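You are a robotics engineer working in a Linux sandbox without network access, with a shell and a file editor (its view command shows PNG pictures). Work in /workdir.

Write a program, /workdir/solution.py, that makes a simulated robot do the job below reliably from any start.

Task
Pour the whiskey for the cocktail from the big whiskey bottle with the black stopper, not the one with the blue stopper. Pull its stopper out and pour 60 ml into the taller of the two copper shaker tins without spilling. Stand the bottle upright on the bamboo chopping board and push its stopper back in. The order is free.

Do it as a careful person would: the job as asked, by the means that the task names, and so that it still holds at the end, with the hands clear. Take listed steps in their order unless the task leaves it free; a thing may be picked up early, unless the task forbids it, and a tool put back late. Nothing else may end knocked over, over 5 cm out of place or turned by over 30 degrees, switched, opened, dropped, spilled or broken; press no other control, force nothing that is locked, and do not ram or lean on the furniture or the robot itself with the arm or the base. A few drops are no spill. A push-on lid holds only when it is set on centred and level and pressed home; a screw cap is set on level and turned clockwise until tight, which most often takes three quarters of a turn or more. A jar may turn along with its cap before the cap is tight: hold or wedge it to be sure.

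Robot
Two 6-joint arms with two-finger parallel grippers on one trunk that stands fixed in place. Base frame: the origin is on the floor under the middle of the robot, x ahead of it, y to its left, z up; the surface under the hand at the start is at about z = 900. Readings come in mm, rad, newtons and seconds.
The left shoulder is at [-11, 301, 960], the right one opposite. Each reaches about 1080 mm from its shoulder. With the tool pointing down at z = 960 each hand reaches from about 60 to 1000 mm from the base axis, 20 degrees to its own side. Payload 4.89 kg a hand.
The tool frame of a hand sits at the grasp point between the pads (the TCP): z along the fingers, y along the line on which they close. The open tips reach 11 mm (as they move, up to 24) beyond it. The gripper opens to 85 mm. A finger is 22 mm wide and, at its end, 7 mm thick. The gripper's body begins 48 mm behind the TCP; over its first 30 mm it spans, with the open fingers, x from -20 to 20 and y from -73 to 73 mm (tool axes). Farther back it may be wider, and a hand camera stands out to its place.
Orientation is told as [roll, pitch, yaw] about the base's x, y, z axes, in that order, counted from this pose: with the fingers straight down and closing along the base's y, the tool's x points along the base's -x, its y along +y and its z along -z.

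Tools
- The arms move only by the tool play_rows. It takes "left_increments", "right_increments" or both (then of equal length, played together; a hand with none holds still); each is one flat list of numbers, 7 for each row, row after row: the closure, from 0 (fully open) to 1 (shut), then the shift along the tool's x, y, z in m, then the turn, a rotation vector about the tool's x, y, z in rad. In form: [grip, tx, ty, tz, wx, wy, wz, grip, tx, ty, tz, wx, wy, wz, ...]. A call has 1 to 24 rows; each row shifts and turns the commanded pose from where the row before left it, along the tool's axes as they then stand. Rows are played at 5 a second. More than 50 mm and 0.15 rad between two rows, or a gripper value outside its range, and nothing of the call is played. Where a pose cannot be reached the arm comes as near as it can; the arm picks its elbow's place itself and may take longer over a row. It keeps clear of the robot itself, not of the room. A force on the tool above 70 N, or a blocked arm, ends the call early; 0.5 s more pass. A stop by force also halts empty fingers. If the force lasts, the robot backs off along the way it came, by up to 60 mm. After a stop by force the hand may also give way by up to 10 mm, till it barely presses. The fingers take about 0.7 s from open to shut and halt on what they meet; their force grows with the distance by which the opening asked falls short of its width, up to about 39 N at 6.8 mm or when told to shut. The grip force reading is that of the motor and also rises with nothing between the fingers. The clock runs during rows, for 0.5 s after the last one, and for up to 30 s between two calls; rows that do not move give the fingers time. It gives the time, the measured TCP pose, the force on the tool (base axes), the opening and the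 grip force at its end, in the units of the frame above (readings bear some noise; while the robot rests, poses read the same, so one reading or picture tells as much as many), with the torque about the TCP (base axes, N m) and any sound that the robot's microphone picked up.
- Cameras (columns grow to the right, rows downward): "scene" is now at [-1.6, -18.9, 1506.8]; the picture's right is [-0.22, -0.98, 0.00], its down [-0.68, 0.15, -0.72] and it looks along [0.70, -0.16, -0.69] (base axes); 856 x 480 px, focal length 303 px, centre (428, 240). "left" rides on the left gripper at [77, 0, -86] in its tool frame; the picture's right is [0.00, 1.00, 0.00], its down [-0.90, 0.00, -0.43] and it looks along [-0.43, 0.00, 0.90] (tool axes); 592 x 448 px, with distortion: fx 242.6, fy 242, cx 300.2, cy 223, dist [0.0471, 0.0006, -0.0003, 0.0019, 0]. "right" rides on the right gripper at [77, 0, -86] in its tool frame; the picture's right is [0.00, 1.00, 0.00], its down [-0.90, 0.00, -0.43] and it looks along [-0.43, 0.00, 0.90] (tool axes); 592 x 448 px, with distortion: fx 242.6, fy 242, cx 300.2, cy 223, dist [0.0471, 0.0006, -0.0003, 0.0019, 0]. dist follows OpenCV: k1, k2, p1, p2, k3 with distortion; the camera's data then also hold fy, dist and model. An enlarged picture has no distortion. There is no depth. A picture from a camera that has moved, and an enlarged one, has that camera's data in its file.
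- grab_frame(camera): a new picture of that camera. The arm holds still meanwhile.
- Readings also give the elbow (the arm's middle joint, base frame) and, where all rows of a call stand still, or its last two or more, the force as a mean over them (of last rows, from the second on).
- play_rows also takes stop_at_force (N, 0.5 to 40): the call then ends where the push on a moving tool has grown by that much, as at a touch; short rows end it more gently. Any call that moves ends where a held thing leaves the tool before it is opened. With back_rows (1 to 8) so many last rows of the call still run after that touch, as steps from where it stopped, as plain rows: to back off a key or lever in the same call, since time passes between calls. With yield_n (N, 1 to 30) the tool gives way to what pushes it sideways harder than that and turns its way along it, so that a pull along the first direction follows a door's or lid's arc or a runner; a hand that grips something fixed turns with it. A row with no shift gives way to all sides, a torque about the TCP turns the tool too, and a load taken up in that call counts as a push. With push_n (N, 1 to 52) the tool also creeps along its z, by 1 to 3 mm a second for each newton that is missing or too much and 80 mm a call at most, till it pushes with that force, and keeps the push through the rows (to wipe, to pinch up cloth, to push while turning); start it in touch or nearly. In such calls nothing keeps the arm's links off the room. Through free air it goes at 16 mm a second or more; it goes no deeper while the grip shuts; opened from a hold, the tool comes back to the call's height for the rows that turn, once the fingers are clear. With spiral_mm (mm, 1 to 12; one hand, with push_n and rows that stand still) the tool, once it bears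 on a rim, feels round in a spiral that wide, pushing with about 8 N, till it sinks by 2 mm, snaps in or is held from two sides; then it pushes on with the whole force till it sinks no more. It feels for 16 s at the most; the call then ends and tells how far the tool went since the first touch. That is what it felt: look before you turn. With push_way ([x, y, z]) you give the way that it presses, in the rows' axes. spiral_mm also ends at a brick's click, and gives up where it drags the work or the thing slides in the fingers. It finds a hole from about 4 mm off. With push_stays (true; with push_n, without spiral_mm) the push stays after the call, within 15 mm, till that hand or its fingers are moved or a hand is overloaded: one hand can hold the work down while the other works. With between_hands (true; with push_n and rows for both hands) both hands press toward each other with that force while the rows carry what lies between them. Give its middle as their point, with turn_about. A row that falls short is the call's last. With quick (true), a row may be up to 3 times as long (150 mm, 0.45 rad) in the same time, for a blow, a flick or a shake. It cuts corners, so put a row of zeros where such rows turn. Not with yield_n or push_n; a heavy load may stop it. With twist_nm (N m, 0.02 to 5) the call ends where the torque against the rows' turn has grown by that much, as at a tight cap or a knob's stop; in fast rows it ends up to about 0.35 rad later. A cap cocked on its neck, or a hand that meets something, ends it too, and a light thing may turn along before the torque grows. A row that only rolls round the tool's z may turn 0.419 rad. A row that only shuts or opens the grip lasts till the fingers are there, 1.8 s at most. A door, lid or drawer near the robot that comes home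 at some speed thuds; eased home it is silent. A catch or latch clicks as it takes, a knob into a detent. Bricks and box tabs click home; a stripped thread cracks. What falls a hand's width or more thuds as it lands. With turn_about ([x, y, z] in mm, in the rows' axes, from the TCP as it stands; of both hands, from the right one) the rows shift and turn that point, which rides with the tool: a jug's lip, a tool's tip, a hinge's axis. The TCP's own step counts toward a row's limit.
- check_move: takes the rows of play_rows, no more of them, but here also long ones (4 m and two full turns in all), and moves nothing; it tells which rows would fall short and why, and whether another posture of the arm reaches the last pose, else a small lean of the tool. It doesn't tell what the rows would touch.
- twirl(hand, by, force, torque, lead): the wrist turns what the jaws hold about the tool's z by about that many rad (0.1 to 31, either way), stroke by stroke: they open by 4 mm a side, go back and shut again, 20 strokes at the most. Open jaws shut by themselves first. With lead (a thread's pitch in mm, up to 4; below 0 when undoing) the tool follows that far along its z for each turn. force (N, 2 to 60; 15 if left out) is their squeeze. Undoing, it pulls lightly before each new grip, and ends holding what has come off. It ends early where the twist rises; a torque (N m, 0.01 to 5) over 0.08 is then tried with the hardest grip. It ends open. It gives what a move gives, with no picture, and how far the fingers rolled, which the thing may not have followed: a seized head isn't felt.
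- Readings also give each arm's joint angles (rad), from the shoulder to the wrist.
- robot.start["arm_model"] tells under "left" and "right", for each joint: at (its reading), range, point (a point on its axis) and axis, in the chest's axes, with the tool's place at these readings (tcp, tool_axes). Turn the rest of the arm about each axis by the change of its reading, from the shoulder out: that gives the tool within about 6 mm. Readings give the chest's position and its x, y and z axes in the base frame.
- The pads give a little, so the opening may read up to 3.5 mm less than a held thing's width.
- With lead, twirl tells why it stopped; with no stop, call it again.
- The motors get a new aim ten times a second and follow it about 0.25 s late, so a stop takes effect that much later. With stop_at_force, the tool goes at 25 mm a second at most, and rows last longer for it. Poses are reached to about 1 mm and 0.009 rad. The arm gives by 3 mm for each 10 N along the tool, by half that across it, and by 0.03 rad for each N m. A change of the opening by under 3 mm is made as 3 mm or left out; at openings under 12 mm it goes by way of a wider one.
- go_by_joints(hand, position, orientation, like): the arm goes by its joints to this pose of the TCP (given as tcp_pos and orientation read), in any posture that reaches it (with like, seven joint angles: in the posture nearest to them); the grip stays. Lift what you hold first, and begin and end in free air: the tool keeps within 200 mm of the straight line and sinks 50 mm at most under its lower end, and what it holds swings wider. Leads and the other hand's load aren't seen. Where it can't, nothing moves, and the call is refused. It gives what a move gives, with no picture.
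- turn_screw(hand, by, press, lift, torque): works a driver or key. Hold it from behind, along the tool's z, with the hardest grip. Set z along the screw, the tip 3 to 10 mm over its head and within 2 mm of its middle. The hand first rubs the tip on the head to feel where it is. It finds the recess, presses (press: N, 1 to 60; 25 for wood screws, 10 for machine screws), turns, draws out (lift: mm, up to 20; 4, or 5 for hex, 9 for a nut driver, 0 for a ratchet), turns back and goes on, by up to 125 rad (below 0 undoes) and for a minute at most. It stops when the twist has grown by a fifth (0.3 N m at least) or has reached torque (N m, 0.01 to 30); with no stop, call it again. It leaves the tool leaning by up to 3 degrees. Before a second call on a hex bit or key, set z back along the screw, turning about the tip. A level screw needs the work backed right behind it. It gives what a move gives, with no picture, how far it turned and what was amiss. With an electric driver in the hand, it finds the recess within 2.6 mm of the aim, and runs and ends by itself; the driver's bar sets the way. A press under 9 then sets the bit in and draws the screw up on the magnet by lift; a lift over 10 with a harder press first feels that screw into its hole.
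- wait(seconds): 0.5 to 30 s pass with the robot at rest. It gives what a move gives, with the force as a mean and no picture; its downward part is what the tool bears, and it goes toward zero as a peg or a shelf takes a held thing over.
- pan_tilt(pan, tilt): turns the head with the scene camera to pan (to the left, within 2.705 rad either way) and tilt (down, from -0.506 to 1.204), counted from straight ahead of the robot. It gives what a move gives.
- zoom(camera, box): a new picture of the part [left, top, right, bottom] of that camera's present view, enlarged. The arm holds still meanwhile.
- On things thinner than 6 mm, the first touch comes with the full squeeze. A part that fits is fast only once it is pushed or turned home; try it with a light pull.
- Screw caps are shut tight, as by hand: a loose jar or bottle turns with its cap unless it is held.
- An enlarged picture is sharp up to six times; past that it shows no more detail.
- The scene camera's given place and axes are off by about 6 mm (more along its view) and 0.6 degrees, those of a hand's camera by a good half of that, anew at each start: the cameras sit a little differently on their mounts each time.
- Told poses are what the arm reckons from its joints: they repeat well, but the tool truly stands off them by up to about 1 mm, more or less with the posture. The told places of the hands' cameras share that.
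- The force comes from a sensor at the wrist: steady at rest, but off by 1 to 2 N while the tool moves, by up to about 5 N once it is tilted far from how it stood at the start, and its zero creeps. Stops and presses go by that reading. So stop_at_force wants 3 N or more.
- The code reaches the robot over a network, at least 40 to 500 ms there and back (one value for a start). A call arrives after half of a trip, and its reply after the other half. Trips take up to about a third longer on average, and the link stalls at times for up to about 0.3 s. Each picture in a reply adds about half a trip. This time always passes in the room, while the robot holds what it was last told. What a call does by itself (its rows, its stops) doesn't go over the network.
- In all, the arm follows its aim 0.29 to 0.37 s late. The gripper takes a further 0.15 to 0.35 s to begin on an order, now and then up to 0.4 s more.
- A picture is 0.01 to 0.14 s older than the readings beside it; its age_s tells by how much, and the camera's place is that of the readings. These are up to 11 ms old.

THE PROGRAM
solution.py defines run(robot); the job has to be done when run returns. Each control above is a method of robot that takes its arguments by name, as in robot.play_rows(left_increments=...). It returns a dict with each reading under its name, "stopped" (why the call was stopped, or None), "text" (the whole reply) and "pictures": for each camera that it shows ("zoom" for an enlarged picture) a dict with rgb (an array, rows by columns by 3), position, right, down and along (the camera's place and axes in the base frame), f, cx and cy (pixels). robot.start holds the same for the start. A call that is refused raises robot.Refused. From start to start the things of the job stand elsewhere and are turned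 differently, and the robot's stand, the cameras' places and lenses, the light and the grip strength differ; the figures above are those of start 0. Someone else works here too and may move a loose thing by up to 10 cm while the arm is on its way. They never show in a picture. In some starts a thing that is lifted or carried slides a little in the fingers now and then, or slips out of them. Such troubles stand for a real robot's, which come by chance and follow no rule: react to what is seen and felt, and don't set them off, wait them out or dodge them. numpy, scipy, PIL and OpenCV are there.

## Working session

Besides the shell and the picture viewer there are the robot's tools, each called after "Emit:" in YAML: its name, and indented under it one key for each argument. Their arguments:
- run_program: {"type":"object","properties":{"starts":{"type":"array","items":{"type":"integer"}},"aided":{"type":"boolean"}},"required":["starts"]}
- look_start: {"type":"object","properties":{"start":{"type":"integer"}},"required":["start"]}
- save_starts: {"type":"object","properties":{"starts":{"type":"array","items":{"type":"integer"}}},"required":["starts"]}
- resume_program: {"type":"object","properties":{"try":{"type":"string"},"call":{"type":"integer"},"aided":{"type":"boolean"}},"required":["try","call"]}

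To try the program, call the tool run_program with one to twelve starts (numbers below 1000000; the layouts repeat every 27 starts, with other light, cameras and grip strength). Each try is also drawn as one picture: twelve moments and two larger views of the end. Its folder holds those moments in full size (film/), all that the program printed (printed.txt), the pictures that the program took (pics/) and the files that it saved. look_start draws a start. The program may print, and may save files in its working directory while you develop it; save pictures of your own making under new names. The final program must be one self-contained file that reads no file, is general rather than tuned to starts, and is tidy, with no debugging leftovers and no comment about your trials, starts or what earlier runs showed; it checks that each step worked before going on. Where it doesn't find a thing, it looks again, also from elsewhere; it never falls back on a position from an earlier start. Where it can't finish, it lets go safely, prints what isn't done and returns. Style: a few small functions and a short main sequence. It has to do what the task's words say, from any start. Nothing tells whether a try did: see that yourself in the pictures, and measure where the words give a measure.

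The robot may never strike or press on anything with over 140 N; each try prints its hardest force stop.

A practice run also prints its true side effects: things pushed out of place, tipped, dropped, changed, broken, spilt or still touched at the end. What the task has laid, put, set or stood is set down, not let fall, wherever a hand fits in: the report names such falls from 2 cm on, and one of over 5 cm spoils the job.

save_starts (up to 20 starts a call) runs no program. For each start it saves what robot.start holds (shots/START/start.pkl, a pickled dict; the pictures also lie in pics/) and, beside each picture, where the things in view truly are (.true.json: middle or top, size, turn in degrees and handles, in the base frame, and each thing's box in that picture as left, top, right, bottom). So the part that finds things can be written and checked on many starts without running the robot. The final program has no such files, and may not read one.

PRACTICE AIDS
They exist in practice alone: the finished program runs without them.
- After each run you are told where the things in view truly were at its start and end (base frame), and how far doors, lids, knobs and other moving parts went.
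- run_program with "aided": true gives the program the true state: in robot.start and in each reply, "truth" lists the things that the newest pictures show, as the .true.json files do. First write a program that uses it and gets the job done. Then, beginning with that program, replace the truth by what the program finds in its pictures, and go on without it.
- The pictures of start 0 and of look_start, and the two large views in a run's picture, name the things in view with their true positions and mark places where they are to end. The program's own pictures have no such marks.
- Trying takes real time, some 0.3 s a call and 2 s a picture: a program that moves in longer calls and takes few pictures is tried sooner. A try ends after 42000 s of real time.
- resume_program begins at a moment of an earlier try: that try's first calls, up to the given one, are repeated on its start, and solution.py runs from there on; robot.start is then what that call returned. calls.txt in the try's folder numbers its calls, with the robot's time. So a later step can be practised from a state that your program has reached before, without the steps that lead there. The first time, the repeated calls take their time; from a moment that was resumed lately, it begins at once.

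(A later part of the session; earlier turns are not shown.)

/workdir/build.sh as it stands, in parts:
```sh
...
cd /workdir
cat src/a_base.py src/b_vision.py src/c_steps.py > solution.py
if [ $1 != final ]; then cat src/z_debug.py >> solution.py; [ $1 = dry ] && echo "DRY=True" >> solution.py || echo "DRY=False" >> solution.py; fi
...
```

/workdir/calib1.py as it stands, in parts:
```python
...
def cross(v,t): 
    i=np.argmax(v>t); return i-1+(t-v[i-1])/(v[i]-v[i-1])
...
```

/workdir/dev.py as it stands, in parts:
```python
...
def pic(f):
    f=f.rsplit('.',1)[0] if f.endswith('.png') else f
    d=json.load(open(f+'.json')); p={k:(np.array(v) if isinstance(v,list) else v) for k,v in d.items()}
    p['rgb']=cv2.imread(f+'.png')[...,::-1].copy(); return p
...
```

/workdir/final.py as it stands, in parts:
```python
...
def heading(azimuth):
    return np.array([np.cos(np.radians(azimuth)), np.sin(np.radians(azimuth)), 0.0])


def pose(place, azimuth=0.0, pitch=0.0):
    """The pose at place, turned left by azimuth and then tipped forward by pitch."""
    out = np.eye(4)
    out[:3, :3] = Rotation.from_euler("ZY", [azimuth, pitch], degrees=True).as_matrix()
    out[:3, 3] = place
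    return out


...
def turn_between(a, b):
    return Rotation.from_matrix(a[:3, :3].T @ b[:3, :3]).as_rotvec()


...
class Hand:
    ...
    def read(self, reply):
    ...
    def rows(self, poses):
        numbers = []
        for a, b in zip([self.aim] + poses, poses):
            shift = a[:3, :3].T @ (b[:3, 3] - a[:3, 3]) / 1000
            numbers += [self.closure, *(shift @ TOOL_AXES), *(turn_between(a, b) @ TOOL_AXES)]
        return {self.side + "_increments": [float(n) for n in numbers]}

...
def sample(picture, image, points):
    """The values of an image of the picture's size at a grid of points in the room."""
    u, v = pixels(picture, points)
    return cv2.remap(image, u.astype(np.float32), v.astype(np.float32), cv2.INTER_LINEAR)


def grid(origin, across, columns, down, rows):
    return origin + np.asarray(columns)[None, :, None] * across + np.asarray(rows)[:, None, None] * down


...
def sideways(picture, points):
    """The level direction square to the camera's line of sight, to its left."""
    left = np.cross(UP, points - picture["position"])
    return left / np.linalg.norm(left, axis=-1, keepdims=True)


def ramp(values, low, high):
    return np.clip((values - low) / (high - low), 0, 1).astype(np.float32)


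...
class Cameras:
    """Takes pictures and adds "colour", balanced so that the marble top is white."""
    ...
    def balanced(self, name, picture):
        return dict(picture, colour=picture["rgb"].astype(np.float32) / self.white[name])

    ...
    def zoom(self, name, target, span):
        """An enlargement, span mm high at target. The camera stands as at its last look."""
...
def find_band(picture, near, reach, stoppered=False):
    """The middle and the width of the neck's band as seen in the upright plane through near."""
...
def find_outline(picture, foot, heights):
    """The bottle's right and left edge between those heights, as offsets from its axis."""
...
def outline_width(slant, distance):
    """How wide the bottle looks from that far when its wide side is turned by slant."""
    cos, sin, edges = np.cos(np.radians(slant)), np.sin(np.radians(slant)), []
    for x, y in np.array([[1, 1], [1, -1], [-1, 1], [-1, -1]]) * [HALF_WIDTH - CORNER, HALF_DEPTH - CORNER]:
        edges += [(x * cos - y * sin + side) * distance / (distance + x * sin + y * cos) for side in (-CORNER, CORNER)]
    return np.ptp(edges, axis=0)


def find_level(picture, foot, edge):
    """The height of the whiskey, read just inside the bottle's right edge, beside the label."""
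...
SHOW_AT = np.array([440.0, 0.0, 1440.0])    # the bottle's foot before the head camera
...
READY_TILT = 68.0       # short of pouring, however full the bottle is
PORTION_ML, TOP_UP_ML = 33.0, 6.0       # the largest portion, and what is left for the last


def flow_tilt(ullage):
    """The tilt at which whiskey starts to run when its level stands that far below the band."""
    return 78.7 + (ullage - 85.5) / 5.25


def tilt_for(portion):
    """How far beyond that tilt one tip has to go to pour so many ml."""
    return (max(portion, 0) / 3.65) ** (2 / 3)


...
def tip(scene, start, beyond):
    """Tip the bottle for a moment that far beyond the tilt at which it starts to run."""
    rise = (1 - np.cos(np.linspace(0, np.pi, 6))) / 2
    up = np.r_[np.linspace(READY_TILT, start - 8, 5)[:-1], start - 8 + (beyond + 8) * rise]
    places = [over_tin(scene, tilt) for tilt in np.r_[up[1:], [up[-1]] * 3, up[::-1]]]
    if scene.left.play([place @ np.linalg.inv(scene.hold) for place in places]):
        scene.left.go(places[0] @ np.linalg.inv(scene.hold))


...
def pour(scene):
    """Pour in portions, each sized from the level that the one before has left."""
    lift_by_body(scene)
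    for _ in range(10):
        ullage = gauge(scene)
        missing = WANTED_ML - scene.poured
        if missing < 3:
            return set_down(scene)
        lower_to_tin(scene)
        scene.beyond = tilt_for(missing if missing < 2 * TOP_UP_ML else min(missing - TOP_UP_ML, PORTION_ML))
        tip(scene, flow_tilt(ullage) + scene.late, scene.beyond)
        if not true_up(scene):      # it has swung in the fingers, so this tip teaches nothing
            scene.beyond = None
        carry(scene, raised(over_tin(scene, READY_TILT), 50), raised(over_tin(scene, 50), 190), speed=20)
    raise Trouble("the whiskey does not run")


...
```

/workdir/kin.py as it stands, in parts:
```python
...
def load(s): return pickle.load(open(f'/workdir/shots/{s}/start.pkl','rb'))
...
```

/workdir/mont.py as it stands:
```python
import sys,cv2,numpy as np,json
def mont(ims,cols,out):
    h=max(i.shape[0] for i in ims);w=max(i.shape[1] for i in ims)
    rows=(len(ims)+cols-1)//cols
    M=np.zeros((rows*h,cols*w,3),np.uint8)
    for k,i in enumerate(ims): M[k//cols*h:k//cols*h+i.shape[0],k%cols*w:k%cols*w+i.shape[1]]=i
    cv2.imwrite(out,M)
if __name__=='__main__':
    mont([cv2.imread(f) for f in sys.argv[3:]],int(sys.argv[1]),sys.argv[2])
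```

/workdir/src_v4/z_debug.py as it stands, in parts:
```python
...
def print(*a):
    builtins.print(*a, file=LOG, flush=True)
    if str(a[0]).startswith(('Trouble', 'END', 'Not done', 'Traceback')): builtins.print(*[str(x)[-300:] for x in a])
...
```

View /tmp/zm.png

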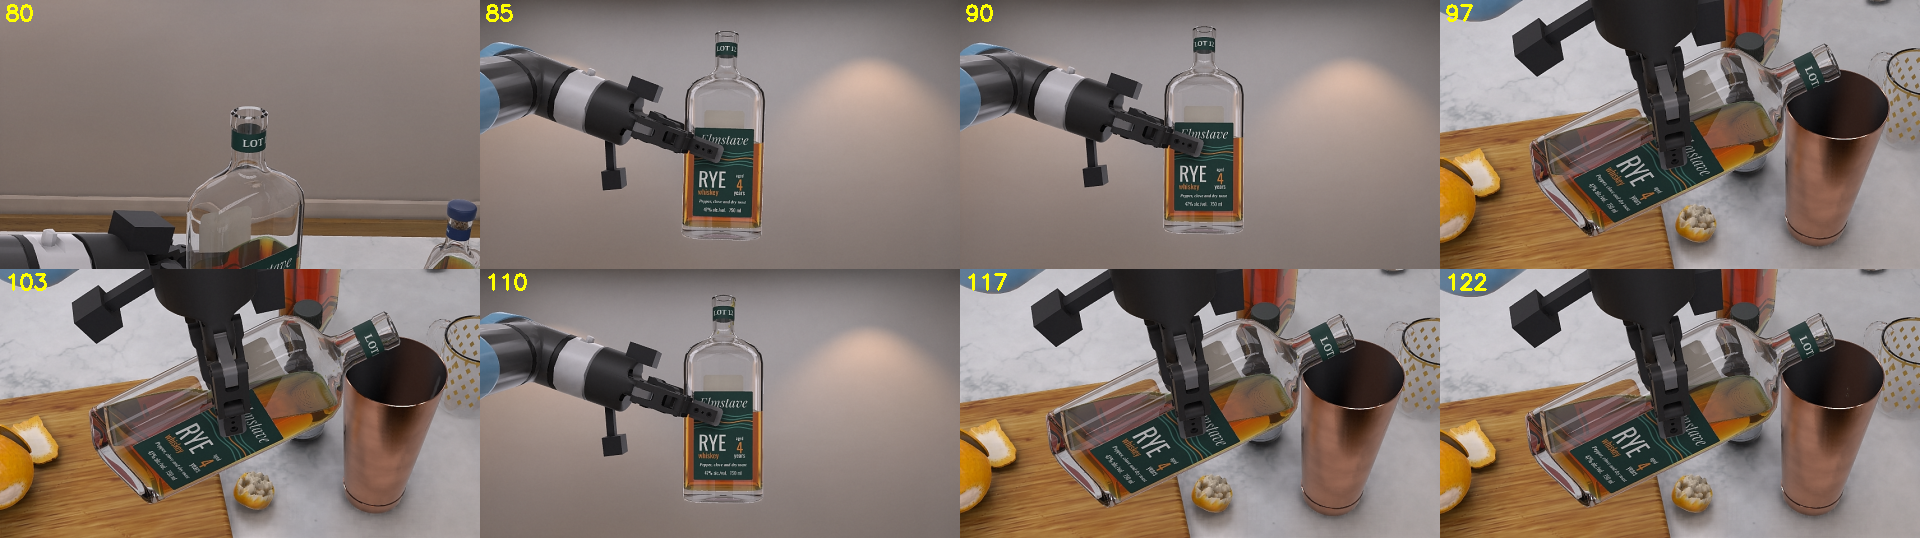

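```bash
cd /workdir && cat dev.py | head -30; cat > tmp/lv.py <<'E'
import sys,glob,cv2
sys.path.insert(0,'/workdir')
from dev import pic,np
import final as S
np.set_printoptions(precision=2,suppress=True,legacy='1.25',linewidth=200)
d=sys.argv[1]
class R: start={'pictures':{n:pic(f'{d}/pics/000_{n}') for n in ('scene','left','right')}}
cam=S.Cameras(R); ims=[]
for n in sys.argv[2:]:
    p=cam.balanced('scene',pic(f'{d}/pics/{n}_zoom.png'))
    out=[]
    for dy,dz in ((0,0),(0.7,0.3),(-1.3,-0.6),(2.1,1.1),(-2.4,.9),(1,-2.2),(0,3),(-3,4)):
        foot=S.SHOW_AT+[0,dy,dz]; neck=foot+S.UP*S.BAND_Z
        band=S.find_band(p,neck+np.cross(S.UP,S.sideways(p,neck))*S.BAND_WIDTH/2,60)[0]
        edges=S.find_outline(p,foot,(25,60)); off=(band-foot)@S.sideways(p,foot)-edges.mean()
        lv=S.find_level(p,foot,edges[0]+.45*off)
        out.append((band[2]-1440,lv-1440,band[2]-lv,np.ptp(edges)))
    out=np.array(out); print(n,'band',out[:,0],'\n    level',out[:,1],'\n    ull',out[:,2],'\n    w',out[:,3])
    a=S.sample(p,p['rgb'],S.grid(np.array([426.,0,1440]),S.heading(-90),np.arange(-25,70,.25),-S.UP,-np.arange(270,90,-.25)))
    ims.append(a[...,::-1])
cv2.imwrite('/tmp/lv.png',np.hstack(ims))
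E
python3 tmp/lv.py runs/053_start232 087 092 112 131 149
```

```text
import json,cv2,numpy as np,glob
from mont import mont
np.set_printoptions(precision=2,suppress=True,linewidth=200)
def pic(f):
    f=f.rsplit('.',1)[0] if f.endswith('.png') else f
    d=json.load(open(f+'.json')); p={k:(np.array(v) if isinstance(v,list) else v) for k,v in d.items()}
    p['rgb']=cv2.imread(f+'.png')[...,::-1].copy(); return p
def proj(pic,P):
    d=np.asarray(P,float)-pic['position']; z=d@pic['along']
    x,y=d@pic['right']/z,d@pic['down']/z
    if 'dist' in pic:
        k1,k2,p1,p2,k3=pic['dist']; r=x*x+y*y; s=1+r*(k1+r*(k2+r*k3))
        x,y=x*s+2*p1*x*y+p2*(r+2*x*x),y*s+p1*(r+2*y*y)+2*p2*x*y
    return np.stack([pic['cx']+pic['f']*x,pic['cy']+pic.get('fy',pic['f'])*y],-1)
def sample(pic,P,img=None):
    uv=proj(pic,P).astype(np.float32)
    return cv2.remap(pic['rgb'] if img is None else img,uv[...,0],uv[...,1],cv2.INTER_LINEAR)
def truth(s):
    d={}
    for c in ['scene','left','right']:
        for t in json.load(open(f'/workdir/shots/{s}/pics/000_{c}.true.json'))['things']: d.setdefault(t['name'],t)
    o=d['part-peeled orange']['centre']; sh=np.array([o[0]-541,o[1]-137,0.])
    return dict(rye=np.array(d['rye whiskey bottle']['centre']),yaw=d['rye whiskey bottle']['yaw'],tin=np.array(d['large copper shaker tin']['centre']),shift=sh,wheat=sh+[754,-258,1029],bitters=sh+[570,-195,984],board=sh+[528,93,918])
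087 band [235.06 235.06 235.05 235.08 235.05 235.06 235.04 235.03] 
    level [123.49 123.48 123.5  123.47 123.5  123.48 123.49 123.51] 
    ull [111.57 111.58 111.55 111.61 111.55 111.58 111.55 111.53] 
    w [103.71 103.69 103.74 103.67 103.68 103.82 103.6  103.57]
092 band [244.07 244.07 244.06 244.08 244.06 244.07 244.06 244.06] 
    level [132.08 132.08 132.08 132.07 132.09 132.08 132.08 132.09] 
    ull [111.99 111.99 111.98 112.   111.98 111.99 111.99 111.97] 
    w [103.72 103.75 103.74 103.72 103.7  103.76 103.68 103.67]
112 band [240.55 240.55 240.55 240.56 240.55 240.55 240.55 240.54] 
    level [123.19 123.19 123.2  123.17 123.2  123.19 123.18 123.19] 
    ull [117.36 117.36 117.35 117.38 117.34 117.35 117.37 117.35] 
    w [103.77 103.76 103.74 103.75 103.75 103.82 103.67 103.63]
131 band [243.81 243.84 243.82 243.83 243.82 243.82 243.82 243.82] 
    level [121.32 121.32 121.33 121.31 121.34 121.32 121.32 121.34] 
    ull [122.49 122.52 122.49 122.52 122.48 122.51 122.5  122.48] 
    w [103.37 103.38 103.39 103.4  103.39 103.37 103.38 103.4 ]
149 band [242.32 242.32 242.31 242.31 242.31 242.31 242.32 242.31] 
    level [116.89 116.88 116.89 116.87 116.91 116.88 116.89 116.91] 
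    ull [125.44 125.44 125.41 125.44 125.4  125.43 125.43 125.4 ] 
    w [104.21 104.21 104.19 104.23 104.23 104.22 104.22 104.2 ]
```

View /tmp/lv.png

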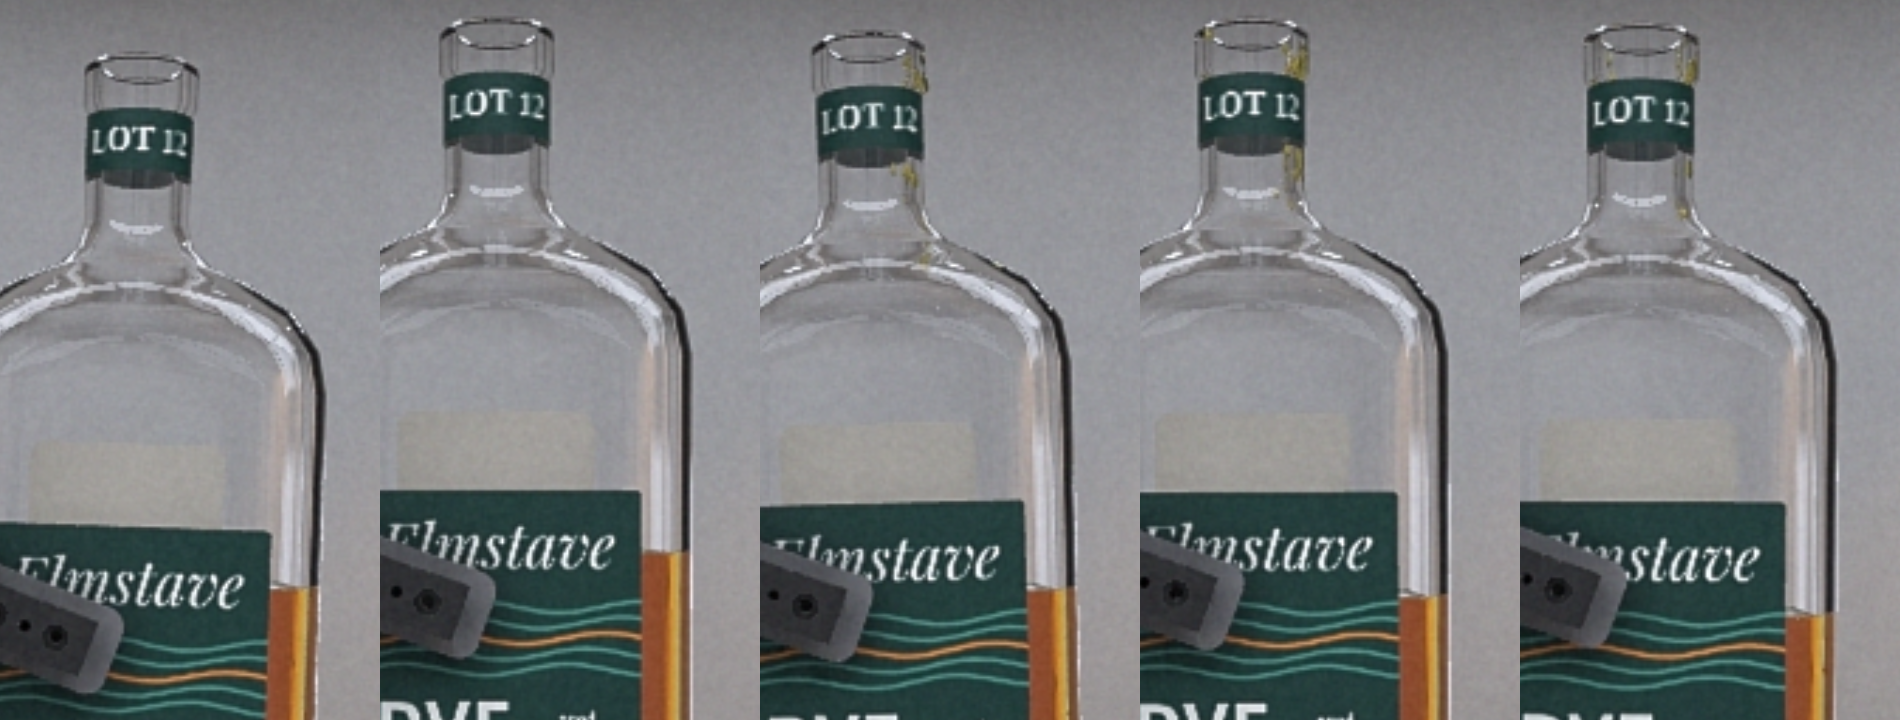

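```bash
cd /workdir && cat > offline2.py <<'E'
import sys,glob,re,cv2
from dev import pic,np
import final as S
np.set_printoptions(precision=1,suppress=True,legacy='1.25')
def label_top(p,foot,mid,top0):
    left=S.sideways(p,foot); front=foot+np.cross(S.UP,left)*S.HALF_DEPTH
    h=np.arange(top0-14,top0+14,0.1); cols=np.arange(-30,31,1.)
    c=S.sample(p,p['colour'],S.grid(front,left,mid+cols,S.UP,h))[...,0]
    zs=[]
    for k in range(len(cols)):
        r=cv2.GaussianBlur(c[:,k:k+1],(0,0),3)[:,0]; g=np.gradient(r); g[:30]=g[-30:]=0
        dark=np.array([r[max(i-25,0):i-5].mean() if i>30 else 1 for i in range(len(r))])
        i=(g*(dark<0.35)).argmax()
        if i<30: zs.append(np.nan); continue
        lo,hi=r[i-22:i-12].mean(),r[i+12:i+22].mean()
        zs.append(h[i-12]+0.1*(1-S.ramp(r[i-12:i+12],lo,hi)).sum())
    zs=np.array(zs); ok=np.isfinite(zs)&(np.abs(zs-np.nanmedian(zs))<2)
    for t in (1,.5,.3):
        f=np.polyfit(cols[ok],zs[ok],1); ok=np.abs(zs-np.polyval(f,cols))<t
    return foot[2]+f[1],np.degrees(f[0]),ok.sum()
def go(d):
    class R: start={'pictures':{n:pic(f'{d}/pics/000_{n}') for n in ('scene','left','right')}}
    cam=S.Cameras(R); scale=None; rows=[]
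    for f in sorted(glob.glob(d+'/pics/*zoom.png')):
        p=cam.balanced('scene',pic(f)); n=f.split('/')[-1][:3]
        if np.linalg.norm(p['position']-[0,0,1520])>120: continue
        u=np.array([p['rgb'].shape[1]/2-p['cx'],p['rgb'].shape[0]/2-p['cy']])/p['f']; ray=p['along']+u[0]*p['right']+u[1]*p['down']
        if not(abs(ray[2])<.2 and p['f']<700 and abs(ray[1])<.1 and ray[2]>-.1): continue
        try:
            foot=S.SHOW_AT.copy(); neck=foot+S.UP*S.BAND_Z
            band=S.find_band(p,neck+np.cross(S.UP,S.sideways(p,neck))*S.BAND_WIDTH/2,60)[0]
            edges=S.find_outline(p,foot,(25,60)); off=(band-foot)@S.sideways(p,foot)-edges.mean()
            scale=scale or S.outline_width(0,foot[0]-p['position'][0])/np.ptp(edges)
            lv=S.find_level(p,foot,edges[0]+.45*off)
            top,sl,k=label_top(p,foot,edges.mean()+.53*off,band[2]-1440-97)
            rows.append((n,scale*(band[2]-lv),scale*(top-lv),scale*(band[2]-top),np.degrees(-off/194),k))
        except Exception as e: pass
    r0=rows[1] if len(rows)>1 and abs(rows[1][2]-rows[0][2])<.8 else rows[0]
    pr=re.findall(r'Measured out: (\d+)',open(d+'/printed.txt').read()) or (glob.glob(d+'/log.txt') and re.findall(r'END poured ([\d.]+)',open(d+'/log.txt').read()))
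    print(d[5:],'printed',pr,'| by label',[round(float((r[2]-r0[2])*4.8),1) for r in rows],'| by band',round(float((rows[-1][1]-r0[1])*4.8),1),'| band-label',[round(float(r[3]),1) for r in rows],min(r[5] for r in rows))
for d in sys.argv[1:]:
    try: go(d)
    except Exception as e: print(d,'x',e)
E
python3 offline2.py runs/053_* runs/048_*; python3 tinml.py 'runs/048_*'
```

```text
runs/053_start224 x list index out of range
053_start225 printed ['62'] | by label [0.0, 3.9] | by band 0.0 | band-label [108.7, 107.9] 20
runs/053_start226 x list index out of range
053_start227 printed ['60'] | by label [0.0, 26.5, 46.4, 58.3, 58.8] | by band 58.8 | band-label [99.2, 99.2, 99.4, 99.3, 99.3] 61
053_start228 printed ['60'] | by label [0.0, 40.1, 55.6, 61.5] | by band 59.5 | band-label [100.8, 100.6, 100.7, 100.4] 61
runs/053_start229 x list index out of range
053_start230 printed ['68'] | by label [-1.9, 0.0, 30.1, 51.3, 67.7] | by band 69.9 | band-label [101.0, 100.6, 100.5, 101.6, 101.1] 61
runs/053_start231 x list index out of range
053_start232 printed ['61'] | by label [-0.9, 0.0, 28.4, 51.0, 61.7] | by band 66.9 | band-label [100.0, 100.3, 99.9, 100.5, 101.3] 60
runs/053_start233 x list index out of range
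runs/053_start234 x list index out of range
runs/053_start235 x list index out of range
runs/048_start125 x list index out of range
048_start205 printed ['58.7'] | by label [0.0, 25.6, 26.4, 48.7, 58.3] | by band 56.3 | band-label [100.8, 100.5, 100.5, 100.7, 100.4] 61
runs/048_start213 x list index out of range
runs/048_start220 x list index out of range
048_start222 printed ['57.3'] | by label [0.0, 30.9, 31.4, 29.5, 31.7, 53.6, 57.5] | by band 52.8 | band-label [100.2, 100.0, 100.0, 100.2, 99.3, 99.1, 99.3] 61
048_start59 printed ['63.4'] | by label [-2.2, 0.0] | by band 0.0 | band-label [112.7, 112.8] 6
048_start70 printed ['60.1'] | by label [0.0, 37.0, 37.7, 54.8, 60.4] | by band 58.6 | band-label [100.6, 100.4, 100.4, 100.6, 100.2] 57
048_start76 printed ['62.0'] | by label [0.0, 35.5, 56.4, 57.3, 56.0, 62.3] | by band 63.4 | band-label [100.6, 100.8, 100.3, 100.5, 101.1, 100.8] 61
048_start83 printed ['62.2'] | by label [-0.4, 0.0, 39.9, 39.4, 54.0, 50.5, 53.8, 51.5, 54.2, 62.2, 62.5] | by band 63.8 | band-label [99.3, 99.4, 99.3, 99.1, 99.1, 100.5, 100.2, 99.5, 99.2, 99.5, 99.6] 30
048_start91 printed ['58.6'] | by label [0.0, 5.3] | by band 0.5 | band-label [112.0, 111.0] 19
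048_start93 printed ['61.9'] | by label [0.0, 36.0, 56.3, 57.3, 63.2] | by band 60.6 | band-label [101.0, 100.8, 100.5, 100.5, 100.5] 61
048_start96 printed ['59.8'] | by label [0.0, 5.2] | by band -2.4 | band-label [111.0, 109.4] 17
runs/048_start125 tin 58.8 R 45.10 r 18.32 res 0.05 0.01 ['58.1']
runs/048_start205 tin 58.2 R 46.83 r 18.67 res 0.05 0.02 ['58.7']
runs/048_start213 tin 63.3 R 46.08 r 18.67 res 0.04 0.01 ['59.2']
runs/048_start220 tin 63.1 R 44.39 r 18.30 res 0.04 0.02 ['58.8']
runs/048_start222 tin 56.3 R 45.24 r 18.31 res 0.06 0.03 ['57.3']
runs/048_start59 tin 62.7 R 44.95 r 18.45 res 0.07 0.01 ['63.4']
runs/048_start70 tin 59.5 R 45.72 r 18.46 res 0.06 0.02 ['60.1']
runs/048_start76 tin 60.9 R 44.31 r 18.23 res 0.05 0.02 ['62.0']
runs/048_start83 tin 64.0 R 45.31 r 18.54 res 0.04 0.01 ['62.2']
runs/048_start91 tin 62.6 R 45.51 r 18.55 res 0.04 0.02 ['58.6']
runs/048_start93 tin 50.2 R 46.66 r 24.09 res 0.34 0.27 ['61.9']
runs/048_start96 tin 60.2 R 46.04 r 18.60 res 0.07 0.03 ['59.8']/workdir/offline2.py:17: RuntimeWarning: All-NaN slice encountered
  zs=np.array(zs); ok=np.isfinite(zs)&(np.abs(zs-np.nanmedian(zs))<2)
```

```bash
cd /workdir && cat tips.py; ls -d runs/0[34]* | sed 's/_start.*//' | uniq -c | tr '\n' ' '; grep -A8 "^tip #" runs/048_start70/log.txt | cut -c1-220 | head -50; grep -B3 "^tip #" runs/048_start70/log.txt | cut -c1-200
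```

```text
import glob,re,sys
import final as S
for d in sorted(sum([glob.glob(p+'/log.txt') for p in sys.argv[1:]],[])):
    print(d[5:-8]); cur=None; after=False; last=None; ull=None
    for l in open(d):
        m=re.match(r"find_lean .*'lean', (\S+), 'believed', (\S+), 'true', (.*)",l)
        if m:
            if after: cur['post']=float(m[1]); cur['pt']=m[3].split()[-1].strip(')'); after=False
            else: last=float(m[1]); lt=m[3].split()[-1].strip(')')
        m=re.match(r"tip #\d+ start (\S+) beyond (\S+) poured (\S+)",l)
        if m: cur=dict(start=float(m[1]),b=float(m[2]),p=float(m[3]),pre=last,u=ull,g=grip)
        if 'after tip' in l: after=True
        if l.startswith('Trouble'): print('     ',l[:60].strip())
        m=re.match(r"read_ullage.*'ullage', (\S+), 'ml', (\S+), (?:'grip', array\((\[.*?\])\), (\S+),)?",l)
        if m:
            ull=float(m[1]); grip=(m[3],m[4])
            if cur:
                got=float(m[2])-cur['p']; late=cur['start']-S.flow_tilt(cur['u'])
                print('   u %.1f late %5.2f want %5.1f got %5.1f  true_late %5.2f  pre %5.1f post %5.1f  grip'%(cur['u'],late,3.65*cur['b']**1.5,got,late+cur['b']-S.tilt_for(got),cur['pre'],cur.get('post',99)),cur['g'],'->',grip); cur=None
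      1 runs/030       2 runs/031       1 runs/032       1 runs/033       1 runs/034      12 runs/035      12 runs/036      12 runs/037       2 runs/038       1 runs/039       1 runs/040       1 runs/041       1 runs/042      12 runs/043      12 runs/044       1 runs/045       1 runs/046       1 runs/047      12 runs/048       1 runs/049 tip #77 start 85.64 beyond 4.34 poured 0.0
   after tip:
   #80 t=136.2 in left [12.9 -0.4 30.9] tilt 68 yaw -91.0 gap 56.8
find_lean #81-81 t=136.2 ('lean', -0.7, 'believed', 68.05, 'true', ([451.0, -134.0, 1072.0], -91.0, 68))
   #85 t=145.7 in left [21.4  0.2 22.6] tilt 2 yaw -90.0 gap 56.8
      outline [-69.4  35.4] 104.7
      outline [-59.1  45.7] 104.9
read_ullage #82-92 t=151.1 ('ullage', 129.82, 'ml', 37.8, 'grip', array([-7.2,  9.8]), -0.2, 'hold', array([21.5,  0. , 23.1]), 'true', array([21.4, -0.1, 21.8]), 'axis', [-0.23, -0.04])
tin_stays #93-94 t=155.1 (True, 'err', array([-3.,  4.]))
--
tip #99 start 86.89 beyond 2.7 poured 37.8
   after tip:
find_lean #103-103 t=167.7 ('lean', -0.2, 'believed', 68.0, 'true', ([452.0, -134.0, 1079.0], -90.0, 68))
      outline [-59.2  45.6] 104.8
read_ullage #104-109 t=178.4 ('ullage', 133.46, 'ml', 55.3, 'grip', array([-6.9,  9.6]), -0.2, 'hold', array([21.2,  0. , 23.2]), 'true', array([21.7,  0.3, 22.6]), 'axis', [-0.21, 0.14])
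tin_stays #110-111 t=182.7 (True, 'err', array([-3.,  4.]))
find_lean #115-115 t=187.6 ('lean', 0.4, 'believed', 67.9, 'true', ([452.0, -134.0, 1078.0], -91.0, 69))
tin_stays #115-116 t=187.6 (True, 'err', array([-3.5,  4.5]))
tip #116 start 87.5 beyond 1.18 poured 55.3
   after tip:
find_lean #120-120 t=195.1 ('lean', -0.4, 'believed', 68.41, 'true', ([451.0, -134.0, 1079.0], -90.0, 68))
      outline [-59.1  45.7] 104.8
read_ullage #121-126 t=205.8 ('ullage', 134.46, 'ml', 60.1, 'grip', array([-6.8,  9.4]), -0.2, 'hold', array([21.1,  0. , 23.3]), 'true', array([21.2, -0.2, 21.3]), 'axis', [-0.14, -0.24])
   #129 t=217.2 play_rows {'stop_at_force': 5} left [467.5, 57.4, 1062.8] F [-1.4, -0.2, -9.0] gap 56.8 {}
   #130 t=221.6 play_rows {'stop_at_force': 5} left [467.6, 57.2, 1034.7] F [-1.5, -0.2, -7.3] gap 56.8 {'stopped': 'stopped in row 19 touch'}
set_down #126-136 t=232.5 
sight_bottle #137-139 t=234.5 (2.1, 'err', array([ 1.9, -1.8]), ([490.0, 42.0, 1047.0], -35.0, 0))
tin_stays #71-72 t=123.7 (True, 'err', array([-3. ,  3.5]))
find_lean #76-76 t=128.7 ('lean', 0.0, 'believed', 68.05, 'true', ([452.0, -134.0, 1077.0], -91.0, 68))
tin_stays #76-77 t=128.7 (True, 'err', array([-3.5,  4.5]))
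tip #77 start 85.64 beyond 4.34 poured 0.0
--
tin_stays #93-94 t=155.1 (True, 'err', array([-3.,  4.]))
find_lean #98-98 t=160.2 ('lean', 0.3, 'believed', 67.87, 'true', ([452.0, -134.0, 1078.0], -91.0, 69))
tin_stays #98-99 t=160.2 (True, 'err', array([-3.5,  4.5]))
tip #99 start 86.89 beyond 2.7 poured 37.8
--
tin_stays #110-111 t=182.7 (True, 'err', array([-3.,  4.]))
find_lean #115-115 t=187.6 ('lean', 0.4, 'believed', 67.9, 'true', ([452.0, -134.0, 1078.0], -91.0, 69))
tin_stays #115-116 t=187.6 (True, 'err', array([-3.5,  4.5]))
tip #116 start 87.5 beyond 1.18 poured 55.3
```

```bash
cd /workdir && cat > tmp/reg.py <<'E'
import glob,re,sys,numpy as np
sys.path.insert(0,'/workdir')
import final as S
R=[]
for d in sorted(sum([glob.glob(p+'/log.txt') for p in sys.argv[1:]],[])):
    cur=None; after=False; k=0
    for l in open(d):
        m=re.match(r"find_lean .*'lean', (\S+), 'believed', (\S+), 'true', (.*)",l)
        if m:
            if after: cur['post']=float(m[1]); cur['pb']=float(m[2])-68; after=False
            else: last=float(m[1]); lb=float(m[2])-68
        m=re.match(r"tip #\d+ start (\S+) beyond (\S+) poured (\S+)",l)
        if m: cur=dict(run=d[5:-8],start=float(m[1]),b=float(m[2]),p=float(m[3]),pre=last,lb=lb,u=ull,k=k); k+=1
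        if 'after tip' in l: after=True
        m=re.match(r"read_ullage.*'ullage', (\S+), 'ml', (\S+),",l)
        if m:
            ull=float(m[1])
            if cur and 'post' in cur:
                cur['got']=float(m[2])-cur['p']; cur['late']=cur['start']-S.flow_tilt(cur['u']); cur['tl']=cur['late']+cur['b']-S.tilt_for(cur['got']); R.append(cur)
            cur=None
R=[r for r in R if abs(r['post'])<1.5]
for r in R: print('%-13s k%d u %5.1f late %5.2f want %5.1f got %5.1f tl %5.2f pre %4.1f lb %5.2f post %4.1f pb %5.2f'%(r['run'],r['k'],r['u'],r['late'],3.65*r['b']**1.5,r['got'],r['tl'],r['pre'],r['lb'],r['post'],r['pb']))
import pickle; pickle.dump(R,open('/tmp/R.pkl','wb'))
E
python3 tmp/reg.py 'runs/037_*' 'runs/043_*' 'runs/048_*'
```

```text
043_start125  k0 u 122.4 late -0.00 want  33.0 got  32.4 tl  0.05 pre  0.1 lb  0.09 post  0.0 pb  0.54
043_start125  k1 u 129.3 late  0.05 want  21.6 got  14.4 tl  0.82 pre  0.6 lb -0.13 post -1.2 pb  0.18
043_start125  k2 u 132.4 late  0.83 want   7.2 got  12.1 tl  0.19 pre  0.3 lb -0.22 post -0.8 pb  0.03
043_start200  k0 u 109.6 late  0.00 want  33.0 got  34.6 tl -0.14 pre  0.1 lb -0.21 post  0.1 pb  0.06
043_start200  k1 u 116.9 late -0.14 want  20.5 got  18.3 tl  0.09 pre  0.4 lb -0.02 post -1.1 pb  0.04
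043_start200  k2 u 120.8 late  0.09 want   8.2 got  10.0 tl -0.16 pre  1.1 lb -0.40 post  0.1 pb -0.22
043_start205  k0 u 111.1 late -0.00 want  33.0 got  20.4 tl  1.19 pre  0.6 lb -0.25 post -0.6 pb  0.24
043_start205  k1 u 115.4 late  1.19 want  33.0 got  37.7 tl  0.79 pre  0.3 lb -0.24 post -0.1 pb -0.34
043_start207  k0 u 111.3 late  0.00 want  33.0 got  34.4 tl -0.12 pre  0.1 lb  0.11 post  0.1 pb  0.09
043_start207  k1 u 118.7 late -0.13 want  19.5 got  19.3 tl -0.10 pre  0.2 lb -0.09 post  0.2 pb  0.11
043_start207  k2 u 122.8 late -0.10 want   6.3 got   6.2 tl -0.08 pre  0.4 lb -0.03 post  0.0 pb  0.25
043_start59   k0 u  98.0 late  0.01 want  33.0 got  43.1 tl -0.84 pre  0.0 lb  0.14 post  0.0 pb  0.43
043_start59   k1 u 107.2 late -0.84 want  11.7 got   9.6 tl -0.57 pre -1.3 lb  0.18 post -0.1 pb  0.32
043_start59   k2 u 109.2 late -0.58 want   8.2 got   9.6 tl -0.77 pre -0.1 lb  0.06 post  0.0 pb  0.36
043_start70   k0 u 121.1 late -0.00 want  33.0 got  39.0 tl -0.51 pre -0.3 lb -0.16 post  0.0 pb -0.01
043_start70   k1 u 129.4 late -0.52 want  15.0 got  15.3 tl -0.56 pre  0.0 lb -0.23 post  0.0 pb  0.00
043_start70   k2 u 132.7 late -0.54 want   5.7 got   8.7 tl -0.98 pre -0.1 lb -0.19 post  0.1 pb -0.01
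043_start76   k0 u  95.6 late -0.00 want  33.0 got  38.0 tl -0.43 pre -0.7 lb -0.05 post  0.1 pb  0.23
043_start76   k1 u 104.0 late -0.42 want  14.8 got  12.9 tl -0.20 pre  0.2 lb -0.13 post  0.1 pb -0.05
043_start76   k2 u 106.7 late -0.20 want   7.9 got   3.0 tl  0.60 pre  0.5 lb -0.46 post -0.4 pb  0.10
043_start76   k3 u 107.4 late  0.60 want   4.9 got   7.3 tl  0.23 pre  0.0 lb -0.26 post  0.1 pb -0.15
043_start78   k0 u 102.1 late -0.00 want  33.0 got  32.6 tl  0.03 pre  0.3 lb  0.03 post  0.1 pb  0.10
043_start78   k1 u 109.0 late  0.03 want  21.4 got  18.7 tl  0.31 pre  0.4 lb -0.03 post -0.1 pb  0.03
043_start78   k2 u 113.0 late  0.31 want   8.7 got   9.8 tl  0.16 pre  0.4 lb -0.12 post  0.0 pb -0.01
043_start83   k0 u 114.3 late -0.00 want  33.0 got  31.6 tl  0.12 pre  0.4 lb -0.24 post -0.5 pb  0.28
043_start83   k1 u 121.1 late  0.12 want  22.4 got  28.4 tl -0.46 pre -0.1 lb  0.07 post  0.1 pb  0.32
043_start91   k0 u 112.3 late  0.00 want  33.0 got  37.2 tl -0.36 pre -0.5 lb -0.07 post  0.1 pb  0.52
043_start91   k1 u 120.2 late -0.36 want  16.8 got  17.8 tl -0.46 pre -0.9 lb  0.04 post  0.1 pb  0.17
043_start93   k1 u 111.4 late  3.46 want  33.0 got  80.8 tl -0.08 pre -0.5 lb -0.12 post  0.1 pb -0.05
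043_start96   k0 u 108.9 late  0.00 want  33.0 got  26.5 tl  0.59 pre  0.5 lb -0.20 post  0.0 pb  0.13
043_start96   k1 u 114.6 late  0.58 want  27.5 got  29.1 tl  0.43 pre  0.0 lb -0.21 post -0.1 pb -0.09
048_start125  k0 u 122.6 late -0.00 want  33.0 got  31.6 tl  0.12 pre -0.2 lb  0.02 post  0.1 pb  0.11
048_start125  k1 u 129.2 late  0.08 want  22.4 got  15.6 tl  0.79 pre  0.8 lb -0.21 post -0.7 pb  0.08
048_start125  k2 u 132.4 late  0.37 want   7.0 got  11.1 tl -0.18 pre  0.1 lb  0.11 post  0.1 pb  0.33
048_start205  k0 u 110.5 late  0.00 want  33.0 got  26.7 tl  0.58 pre  0.3 lb  0.04 post  0.0 pb -0.12
048_start205  k1 u 116.0 late  0.30 want  27.3 got  22.7 tl  0.74 pre  0.4 lb -0.12 post -0.1 pb -0.06
048_start205  k2 u 120.8 late  0.56 want  10.6 got   9.3 tl  0.73 pre -0.9 lb  0.02 post  0.0 pb  0.04
048_start213  k0 u 112.9 late -0.00 want  33.0 got  32.0 tl  0.08 pre  0.5 lb -0.18 post -0.4 pb -0.08
048_start213  k1 u 119.5 late  0.06 want  22.0 got  27.2 tl -0.45 pre -0.2 lb -0.04 post  0.1 pb  0.10
048_start220  k0 u 108.3 late -0.00 want  33.0 got  39.9 tl -0.59 pre  0.1 lb  0.19 post  0.0 pb  0.17
048_start220  k1 u 116.6 late -0.35 want  14.1 got  18.9 tl -0.88 pre -0.2 lb  0.01 post  0.1 pb  0.21
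048_start222  k1 u 108.3 late  0.00 want  22.7 got  22.0 tl  0.07 pre  0.1 lb  0.05 post  0.2 pb  0.09
048_start222  k2 u 112.8 late  0.04 want   6.6 got   3.9 tl  0.49 pre  0.0 lb -0.16 post  0.1 pb -0.10
048_start59   k0 u  97.8 late -0.00 want  33.0 got  40.6 tl -0.65 pre  0.0 lb -0.30 post  0.0 pb  0.21
048_start59   k1 u 106.3 late -0.38 want  13.4 got  14.0 tl -0.45 pre  0.1 lb -0.17 post -0.2 pb -0.07
048_start59   k2 u 109.2 late -0.43 want   5.4 got   8.8 tl -0.93 pre  0.4 lb -0.12 post -0.1 pb  0.16
048_start70   k0 u 121.9 late -0.00 want  33.0 got  37.8 tl -0.41 pre  0.0 lb  0.05 post -0.7 pb  0.05
048_start70   k1 u 129.8 late -0.25 want  16.2 got  17.5 tl -0.40 pre  0.3 lb -0.13 post -0.2 pb  0.00
048_start70   k2 u 133.5 late -0.34 want   4.7 got   4.8 tl -0.36 pre  0.4 lb -0.10 post -0.4 pb  0.41
048_start76   k0 u  95.3 late -0.00 want  33.0 got  35.7 tl -0.23 pre  0.1 lb  0.08 post  0.0 pb  0.35
048_start76   k1 u 102.8 late -0.14 want  18.3 got  21.1 tl -0.43 pre  0.4 lb  0.00 post  0.0 pb  0.12
048_start76   k2 u 107.0 late -0.32 want   3.9 got   5.9 tl -0.64 pre -0.3 lb  0.14 post  0.1 pb  0.30
048_start83   k0 u 114.1 late  0.00 want  33.0 got  39.0 tl -0.51 pre  0.0 lb  0.07 post  0.1 pb  0.13
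048_start83   k1 u 122.2 late -0.31 want  15.0 got  14.3 tl -0.23 pre -1.3 lb -0.26 post -0.2 pb  0.05
048_start83   k2 u 125.2 late -0.26 want   6.5 got   8.7 tl -0.58 pre -0.2 lb -0.05 post -0.1 pb  0.27
048_start91   k0 u 112.2 late -0.00 want  33.0 got  32.4 tl  0.05 pre -0.2 lb -0.07 post  0.1 pb  0.07
048_start91   k1 u 119.0 late  0.03 want  21.9 got  24.2 tl -0.20 pre -0.1 lb -0.03 post  0.1 pb -0.07
048_start91   k2 u 124.0 late -0.11 want   3.7 got   2.3 tl  0.17 pre  0.2 lb -0.09 post -0.3 pb  0.11
048_start93   k0 u 111.3 late -0.00 want  33.0 got  35.1 tl -0.19 pre  0.2 lb -0.20 post -0.1 pb  0.23
048_start93   k1 u 118.6 late -0.11 want  18.9 got  21.4 tl -0.37 pre -0.4 lb  0.00 post -0.1 pb  0.29
048_start93   k2 u 123.1 late -0.26 want   3.5 got   5.4 tl -0.58 pre -0.1 lb -0.01 post  0.0 pb  0.24
048_start96   k0 u 109.1 late -0.00 want  33.0 got  32.2 tl  0.07 pre  0.4 lb -0.15 post  0.0 pb  0.37
048_start96   k1 u 115.8 late  0.04 want  21.9 got  22.1 tl  0.02 pre -0.6 lb -0.11 post -0.7 pb  0.15
048_start96   k2 u 120.2 late  0.02 want   6.5 got   6.3 tl  0.06 pre  0.3 lb -0.22 post  0.0 pb  0.19
```

```bash
cd /workdir && cat > tmp/reg2.py <<'E'
import pickle,numpy as np,itertools
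R=[r for r in pickle.load(open('/tmp/R.pkl','rb')) if r['got']<70]
runs=sorted({r['run'] for r in R})
y=np.array([r['tl'] for r in R]); D=np.array([[r['run']==u for u in runs] for r in R],float)
for r in R: r['end']=r['post']+r['pb']; r['bb']=r['b']
for feats in ([],['post'],['pb'],['post','pb'],['end'],['end','pre'],['end','bb'],['post','pb','pre','lb','bb']):
    X=np.c_[D,np.array([[r[f] for f in feats] for r in R]).reshape(len(R),-1)]
    c=np.linalg.lstsq(X,y,rcond=None)[0]; e=y-X@c
    print(feats,np.round(c[len(runs):],2),'sd %.3f'%np.sqrt((e**2).sum()/(len(y)-X.shape[1])),'run sd %.2f mean %.2f'%(c[:len(runs)].std(),c[:len(runs)].mean()))
# one-step prediction of the rule: error >0 means more than wanted
def sim(gain,alpha,cap,bias):
    out=[]
    for u in runs:
        late=0
        for r in [r for r in R if r['run']==u]:
            if r['k']>0: out.append(late-r['tl'])
            late+=min(gain*(r['tl']+alpha*(r['post']+r['pb']-bias)-late),cap)
    out=np.array(out); return '%.2f %.2f max %.2f min %.2f'%(out.mean(),out.std(),out.max(),out.min())
for a in [(.6,0,.3,0),(.6,.5,.3,0),(.6,.7,.3,0),(.8,.7,.5,.1),(.7,.7,.4,.2),(.6,1,.3,.2),(.7,.6,.3,.2)]: print(a,sim(*a))
E
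python3 tmp/reg2.py
```

```text
[] [] sd 0.259 run sd 0.45 mean -0.09
['post'] [-0.57] sd 0.199 run sd 0.43 mean -0.15
['pb'] [-0.26] sd 0.260 run sd 0.44 mean -0.06
['post', 'pb'] [-0.57 -0.13] sd 0.201 run sd 0.42 mean -0.13
['end'] [-0.47] sd 0.206 run sd 0.41 mean -0.08
['end', 'pre'] [-0.45  0.13] sd 0.201 run sd 0.39 mean -0.09
['end', 'bb'] [-0.48  0.03] sd 0.206 run sd 0.40 mean -0.16
['post', 'pb', 'pre', 'lb', 'bb'] [-0.49  0.07  0.02 -1.08  0.04] sd 0.160 run sd 0.41 mean -0.36
(0.6, 0, 0.3, 0) 0.03 0.35 max 0.56 min -0.82
(0.6, 0.5, 0.3, 0) 0.05 0.34 max 0.58 min -0.77
(0.6, 0.7, 0.3, 0) 0.05 0.34 max 0.60 min -0.75
(0.8, 0.7, 0.5, 0.1) -0.01 0.32 max 0.46 min -0.83
(0.7, 0.7, 0.4, 0.2) -0.06 0.33 max 0.45 min -0.88
(0.6, 1, 0.3, 0.2) -0.08 0.35 max 0.51 min -0.88
(0.7, 0.6, 0.3, 0.2) -0.05 0.33 max 0.46 min -0.88
```

```bash
cd /workdir && cat > tmp/mc.py <<'E'
import numpy as np
rng=np.random.default_rng(0)
tf=lambda p:(max(p,0)/3.65)**(2/3)
def one(rule,stop,comp,gain=.6):
    L=rng.normal(-.2,.45); late=0; true=0; g0=rng.normal(0,1.0); seen=0; n=0; sc=rng.normal(1,.015)
    for n in range(10):
        miss=60-seen
        if miss<stop: break
        b=tf(rule(miss)); back=rng.uniform(.2,.7)*(rng.random()<.25)
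        e=rng.standard_t(4)*.14-back+(0 if comp else rng.normal(0,.15))
        true+=3.65*max(b+late-L+e,0)**1.5
        before,seen=seen,true*sc+rng.normal(0,1.0)-g0
        late+=min(gain*(b-tf(seen-before)),.3)
    return true,n
now=lambda m: m if m<12 else min(m-6,33)
for name,rule,stop,comp in [('now',now,3,0),('now+comp',now,3,1),('.75',lambda m:min(.75*m,33),3,0),('.75+comp',lambda m:min(.75*m,33),3,1),('.8+comp',lambda m:min(.8*m,33),3,1),('.7+comp',lambda m:min(.7*m,33),3,1),('.75+comp 2.5',lambda m:min(.75*m,33),2.5,1),('.7+comp 2',lambda m:min(.7*m,33),2,1),('.65+comp 2.5',lambda m:min(.65*m,36),2.5,1)]:
    o=np.array([one(rule,stop,comp) for _ in range(20000)]); t=o[:,0]
    print('%-14s mean %.1f sd %.2f  >66 %.2f%% <54 %.2f%% |e|>5 %.1f%% |e|>3 %.0f%% >69 %.2f%% tips %.2f'%(name,t.mean(),t.std(),100*(t>66).mean(),100*(t<54).mean(),100*(abs(t-60)>5).mean(),100*(abs(t-60)>3).mean(),100*(t>69).mean(),o[:,1].mean()))
E
python3 tmp/mc.py
```

```text
now            mean 60.6 sd 2.97  >66 4.88% <54 0.30% |e|>5 9.3% |e|>3 30% >69 0.79% tips 2.91
now+comp       mean 60.5 sd 2.93  >66 3.65% <54 0.25% |e|>5 7.8% |e|>3 29% >69 0.55% tips 2.91
.75            mean 59.9 sd 2.65  >66 1.86% <54 0.44% |e|>5 5.1% |e|>3 24% >69 0.30% tips 3.04
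.75+comp       mean 59.7 sd 2.50  >66 1.13% <54 0.46% |e|>5 4.0% |e|>3 22% >69 0.18% tips 3.04
.8+comp        mean 59.9 sd 2.61  >66 1.80% <54 0.35% |e|>5 5.1% |e|>3 24% >69 0.22% tips 2.84
.7+comp        mean 59.5 sd 2.43  >66 0.86% <54 0.47% |e|>5 3.9% |e|>3 23% >69 0.14% tips 3.25
.75+comp 2.5   mean 60.0 sd 2.44  >66 1.46% <54 0.17% |e|>5 3.8% |e|>3 20% >69 0.22% tips 3.14
.7+comp 2      mean 60.1 sd 2.32  >66 1.18% <54 0.08% |e|>5 3.0% |e|>3 18% >69 0.14% tips 3.52
.65+comp 2.5   mean 59.7 sd 2.31  >66 0.80% <54 0.27% |e|>5 3.1% |e|>3 19% >69 0.11% tips 3.50
```

```bash
cd /workdir && python3 - <<'E'
p='src/c_steps.py'; s=open(p).read()
def rep(old,new):
    global s
    assert s.count(old)==1,old
    s=s.replace(old,new)
rep("PORTION_ML, TOP_UP_ML = 33.0, 6.0       # the largest portion, and what is left for the last\n",
    "PORTION_ML, PORTION_SHARE = 33.0, 0.75      # the largest portion, and its share of what is missing\n")
rep("        if missing < 3:\n","        if missing < 2.5:\n")
rep("tilt_for(missing if missing < 2 * TOP_UP_ML else min(missing - TOP_UP_ML, PORTION_ML))","tilt_for(min(PORTION_SHARE * missing, PORTION_ML))")
rep("""    rise = (1 - np.cos(np.linspace(0, np.pi, 6))) / 2
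""","""    start += np.degrees(turn_between(scene.left.at, scene.left.aim)[1])     # the arm stays that short of its aim
    rise = (1 - np.cos(np.linspace(0, np.pi, 6))) / 2
""")
open(p,'w').write(s)
E
./build.sh final && cp solution.py final.py && cp solution.py final_v5.py && rm -rf src_v5 && cp -r src src_v5 && awk 'length>120' solution.py; diff final_v4.py solution.py; python3 - <<'E'
import sys; sys.path.insert(0,'/workdir')
import final as S, numpy as np
hold=np.linalg.inv(S.SIDE_GRIP)
at=S.pose([0,0,0],-90,67.7)@np.linalg.inv(hold); aim=S.pose([0,0,0],-90,68)@np.linalg.inv(hold)
print('sign check (expect +0.3):',np.degrees(S.turn_between(at,aim)[1]))
E
```

```text
835c835
< PORTION_ML, TOP_UP_ML = 33.0, 6.0       # the largest portion, and what is left for the last
---
> PORTION_ML, PORTION_SHARE = 33.0, 0.75      # the largest portion, and its share of what is missing
953a954
>     start += np.degrees(turn_between(scene.left.at, scene.left.aim)[1])     # the arm stays that short of its aim
978c979
<         if missing < 3:
---
>         if missing < 2.5:
981c982
<         scene.beyond = tilt_for(missing if missing < 2 * TOP_UP_ML else min(missing - TOP_UP_ML, PORTION_ML))
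---
>         scene.beyond = tilt_for(min(PORTION_SHARE * missing, PORTION_ML))
sign check (expect +0.3): 0.3000000000000042
```

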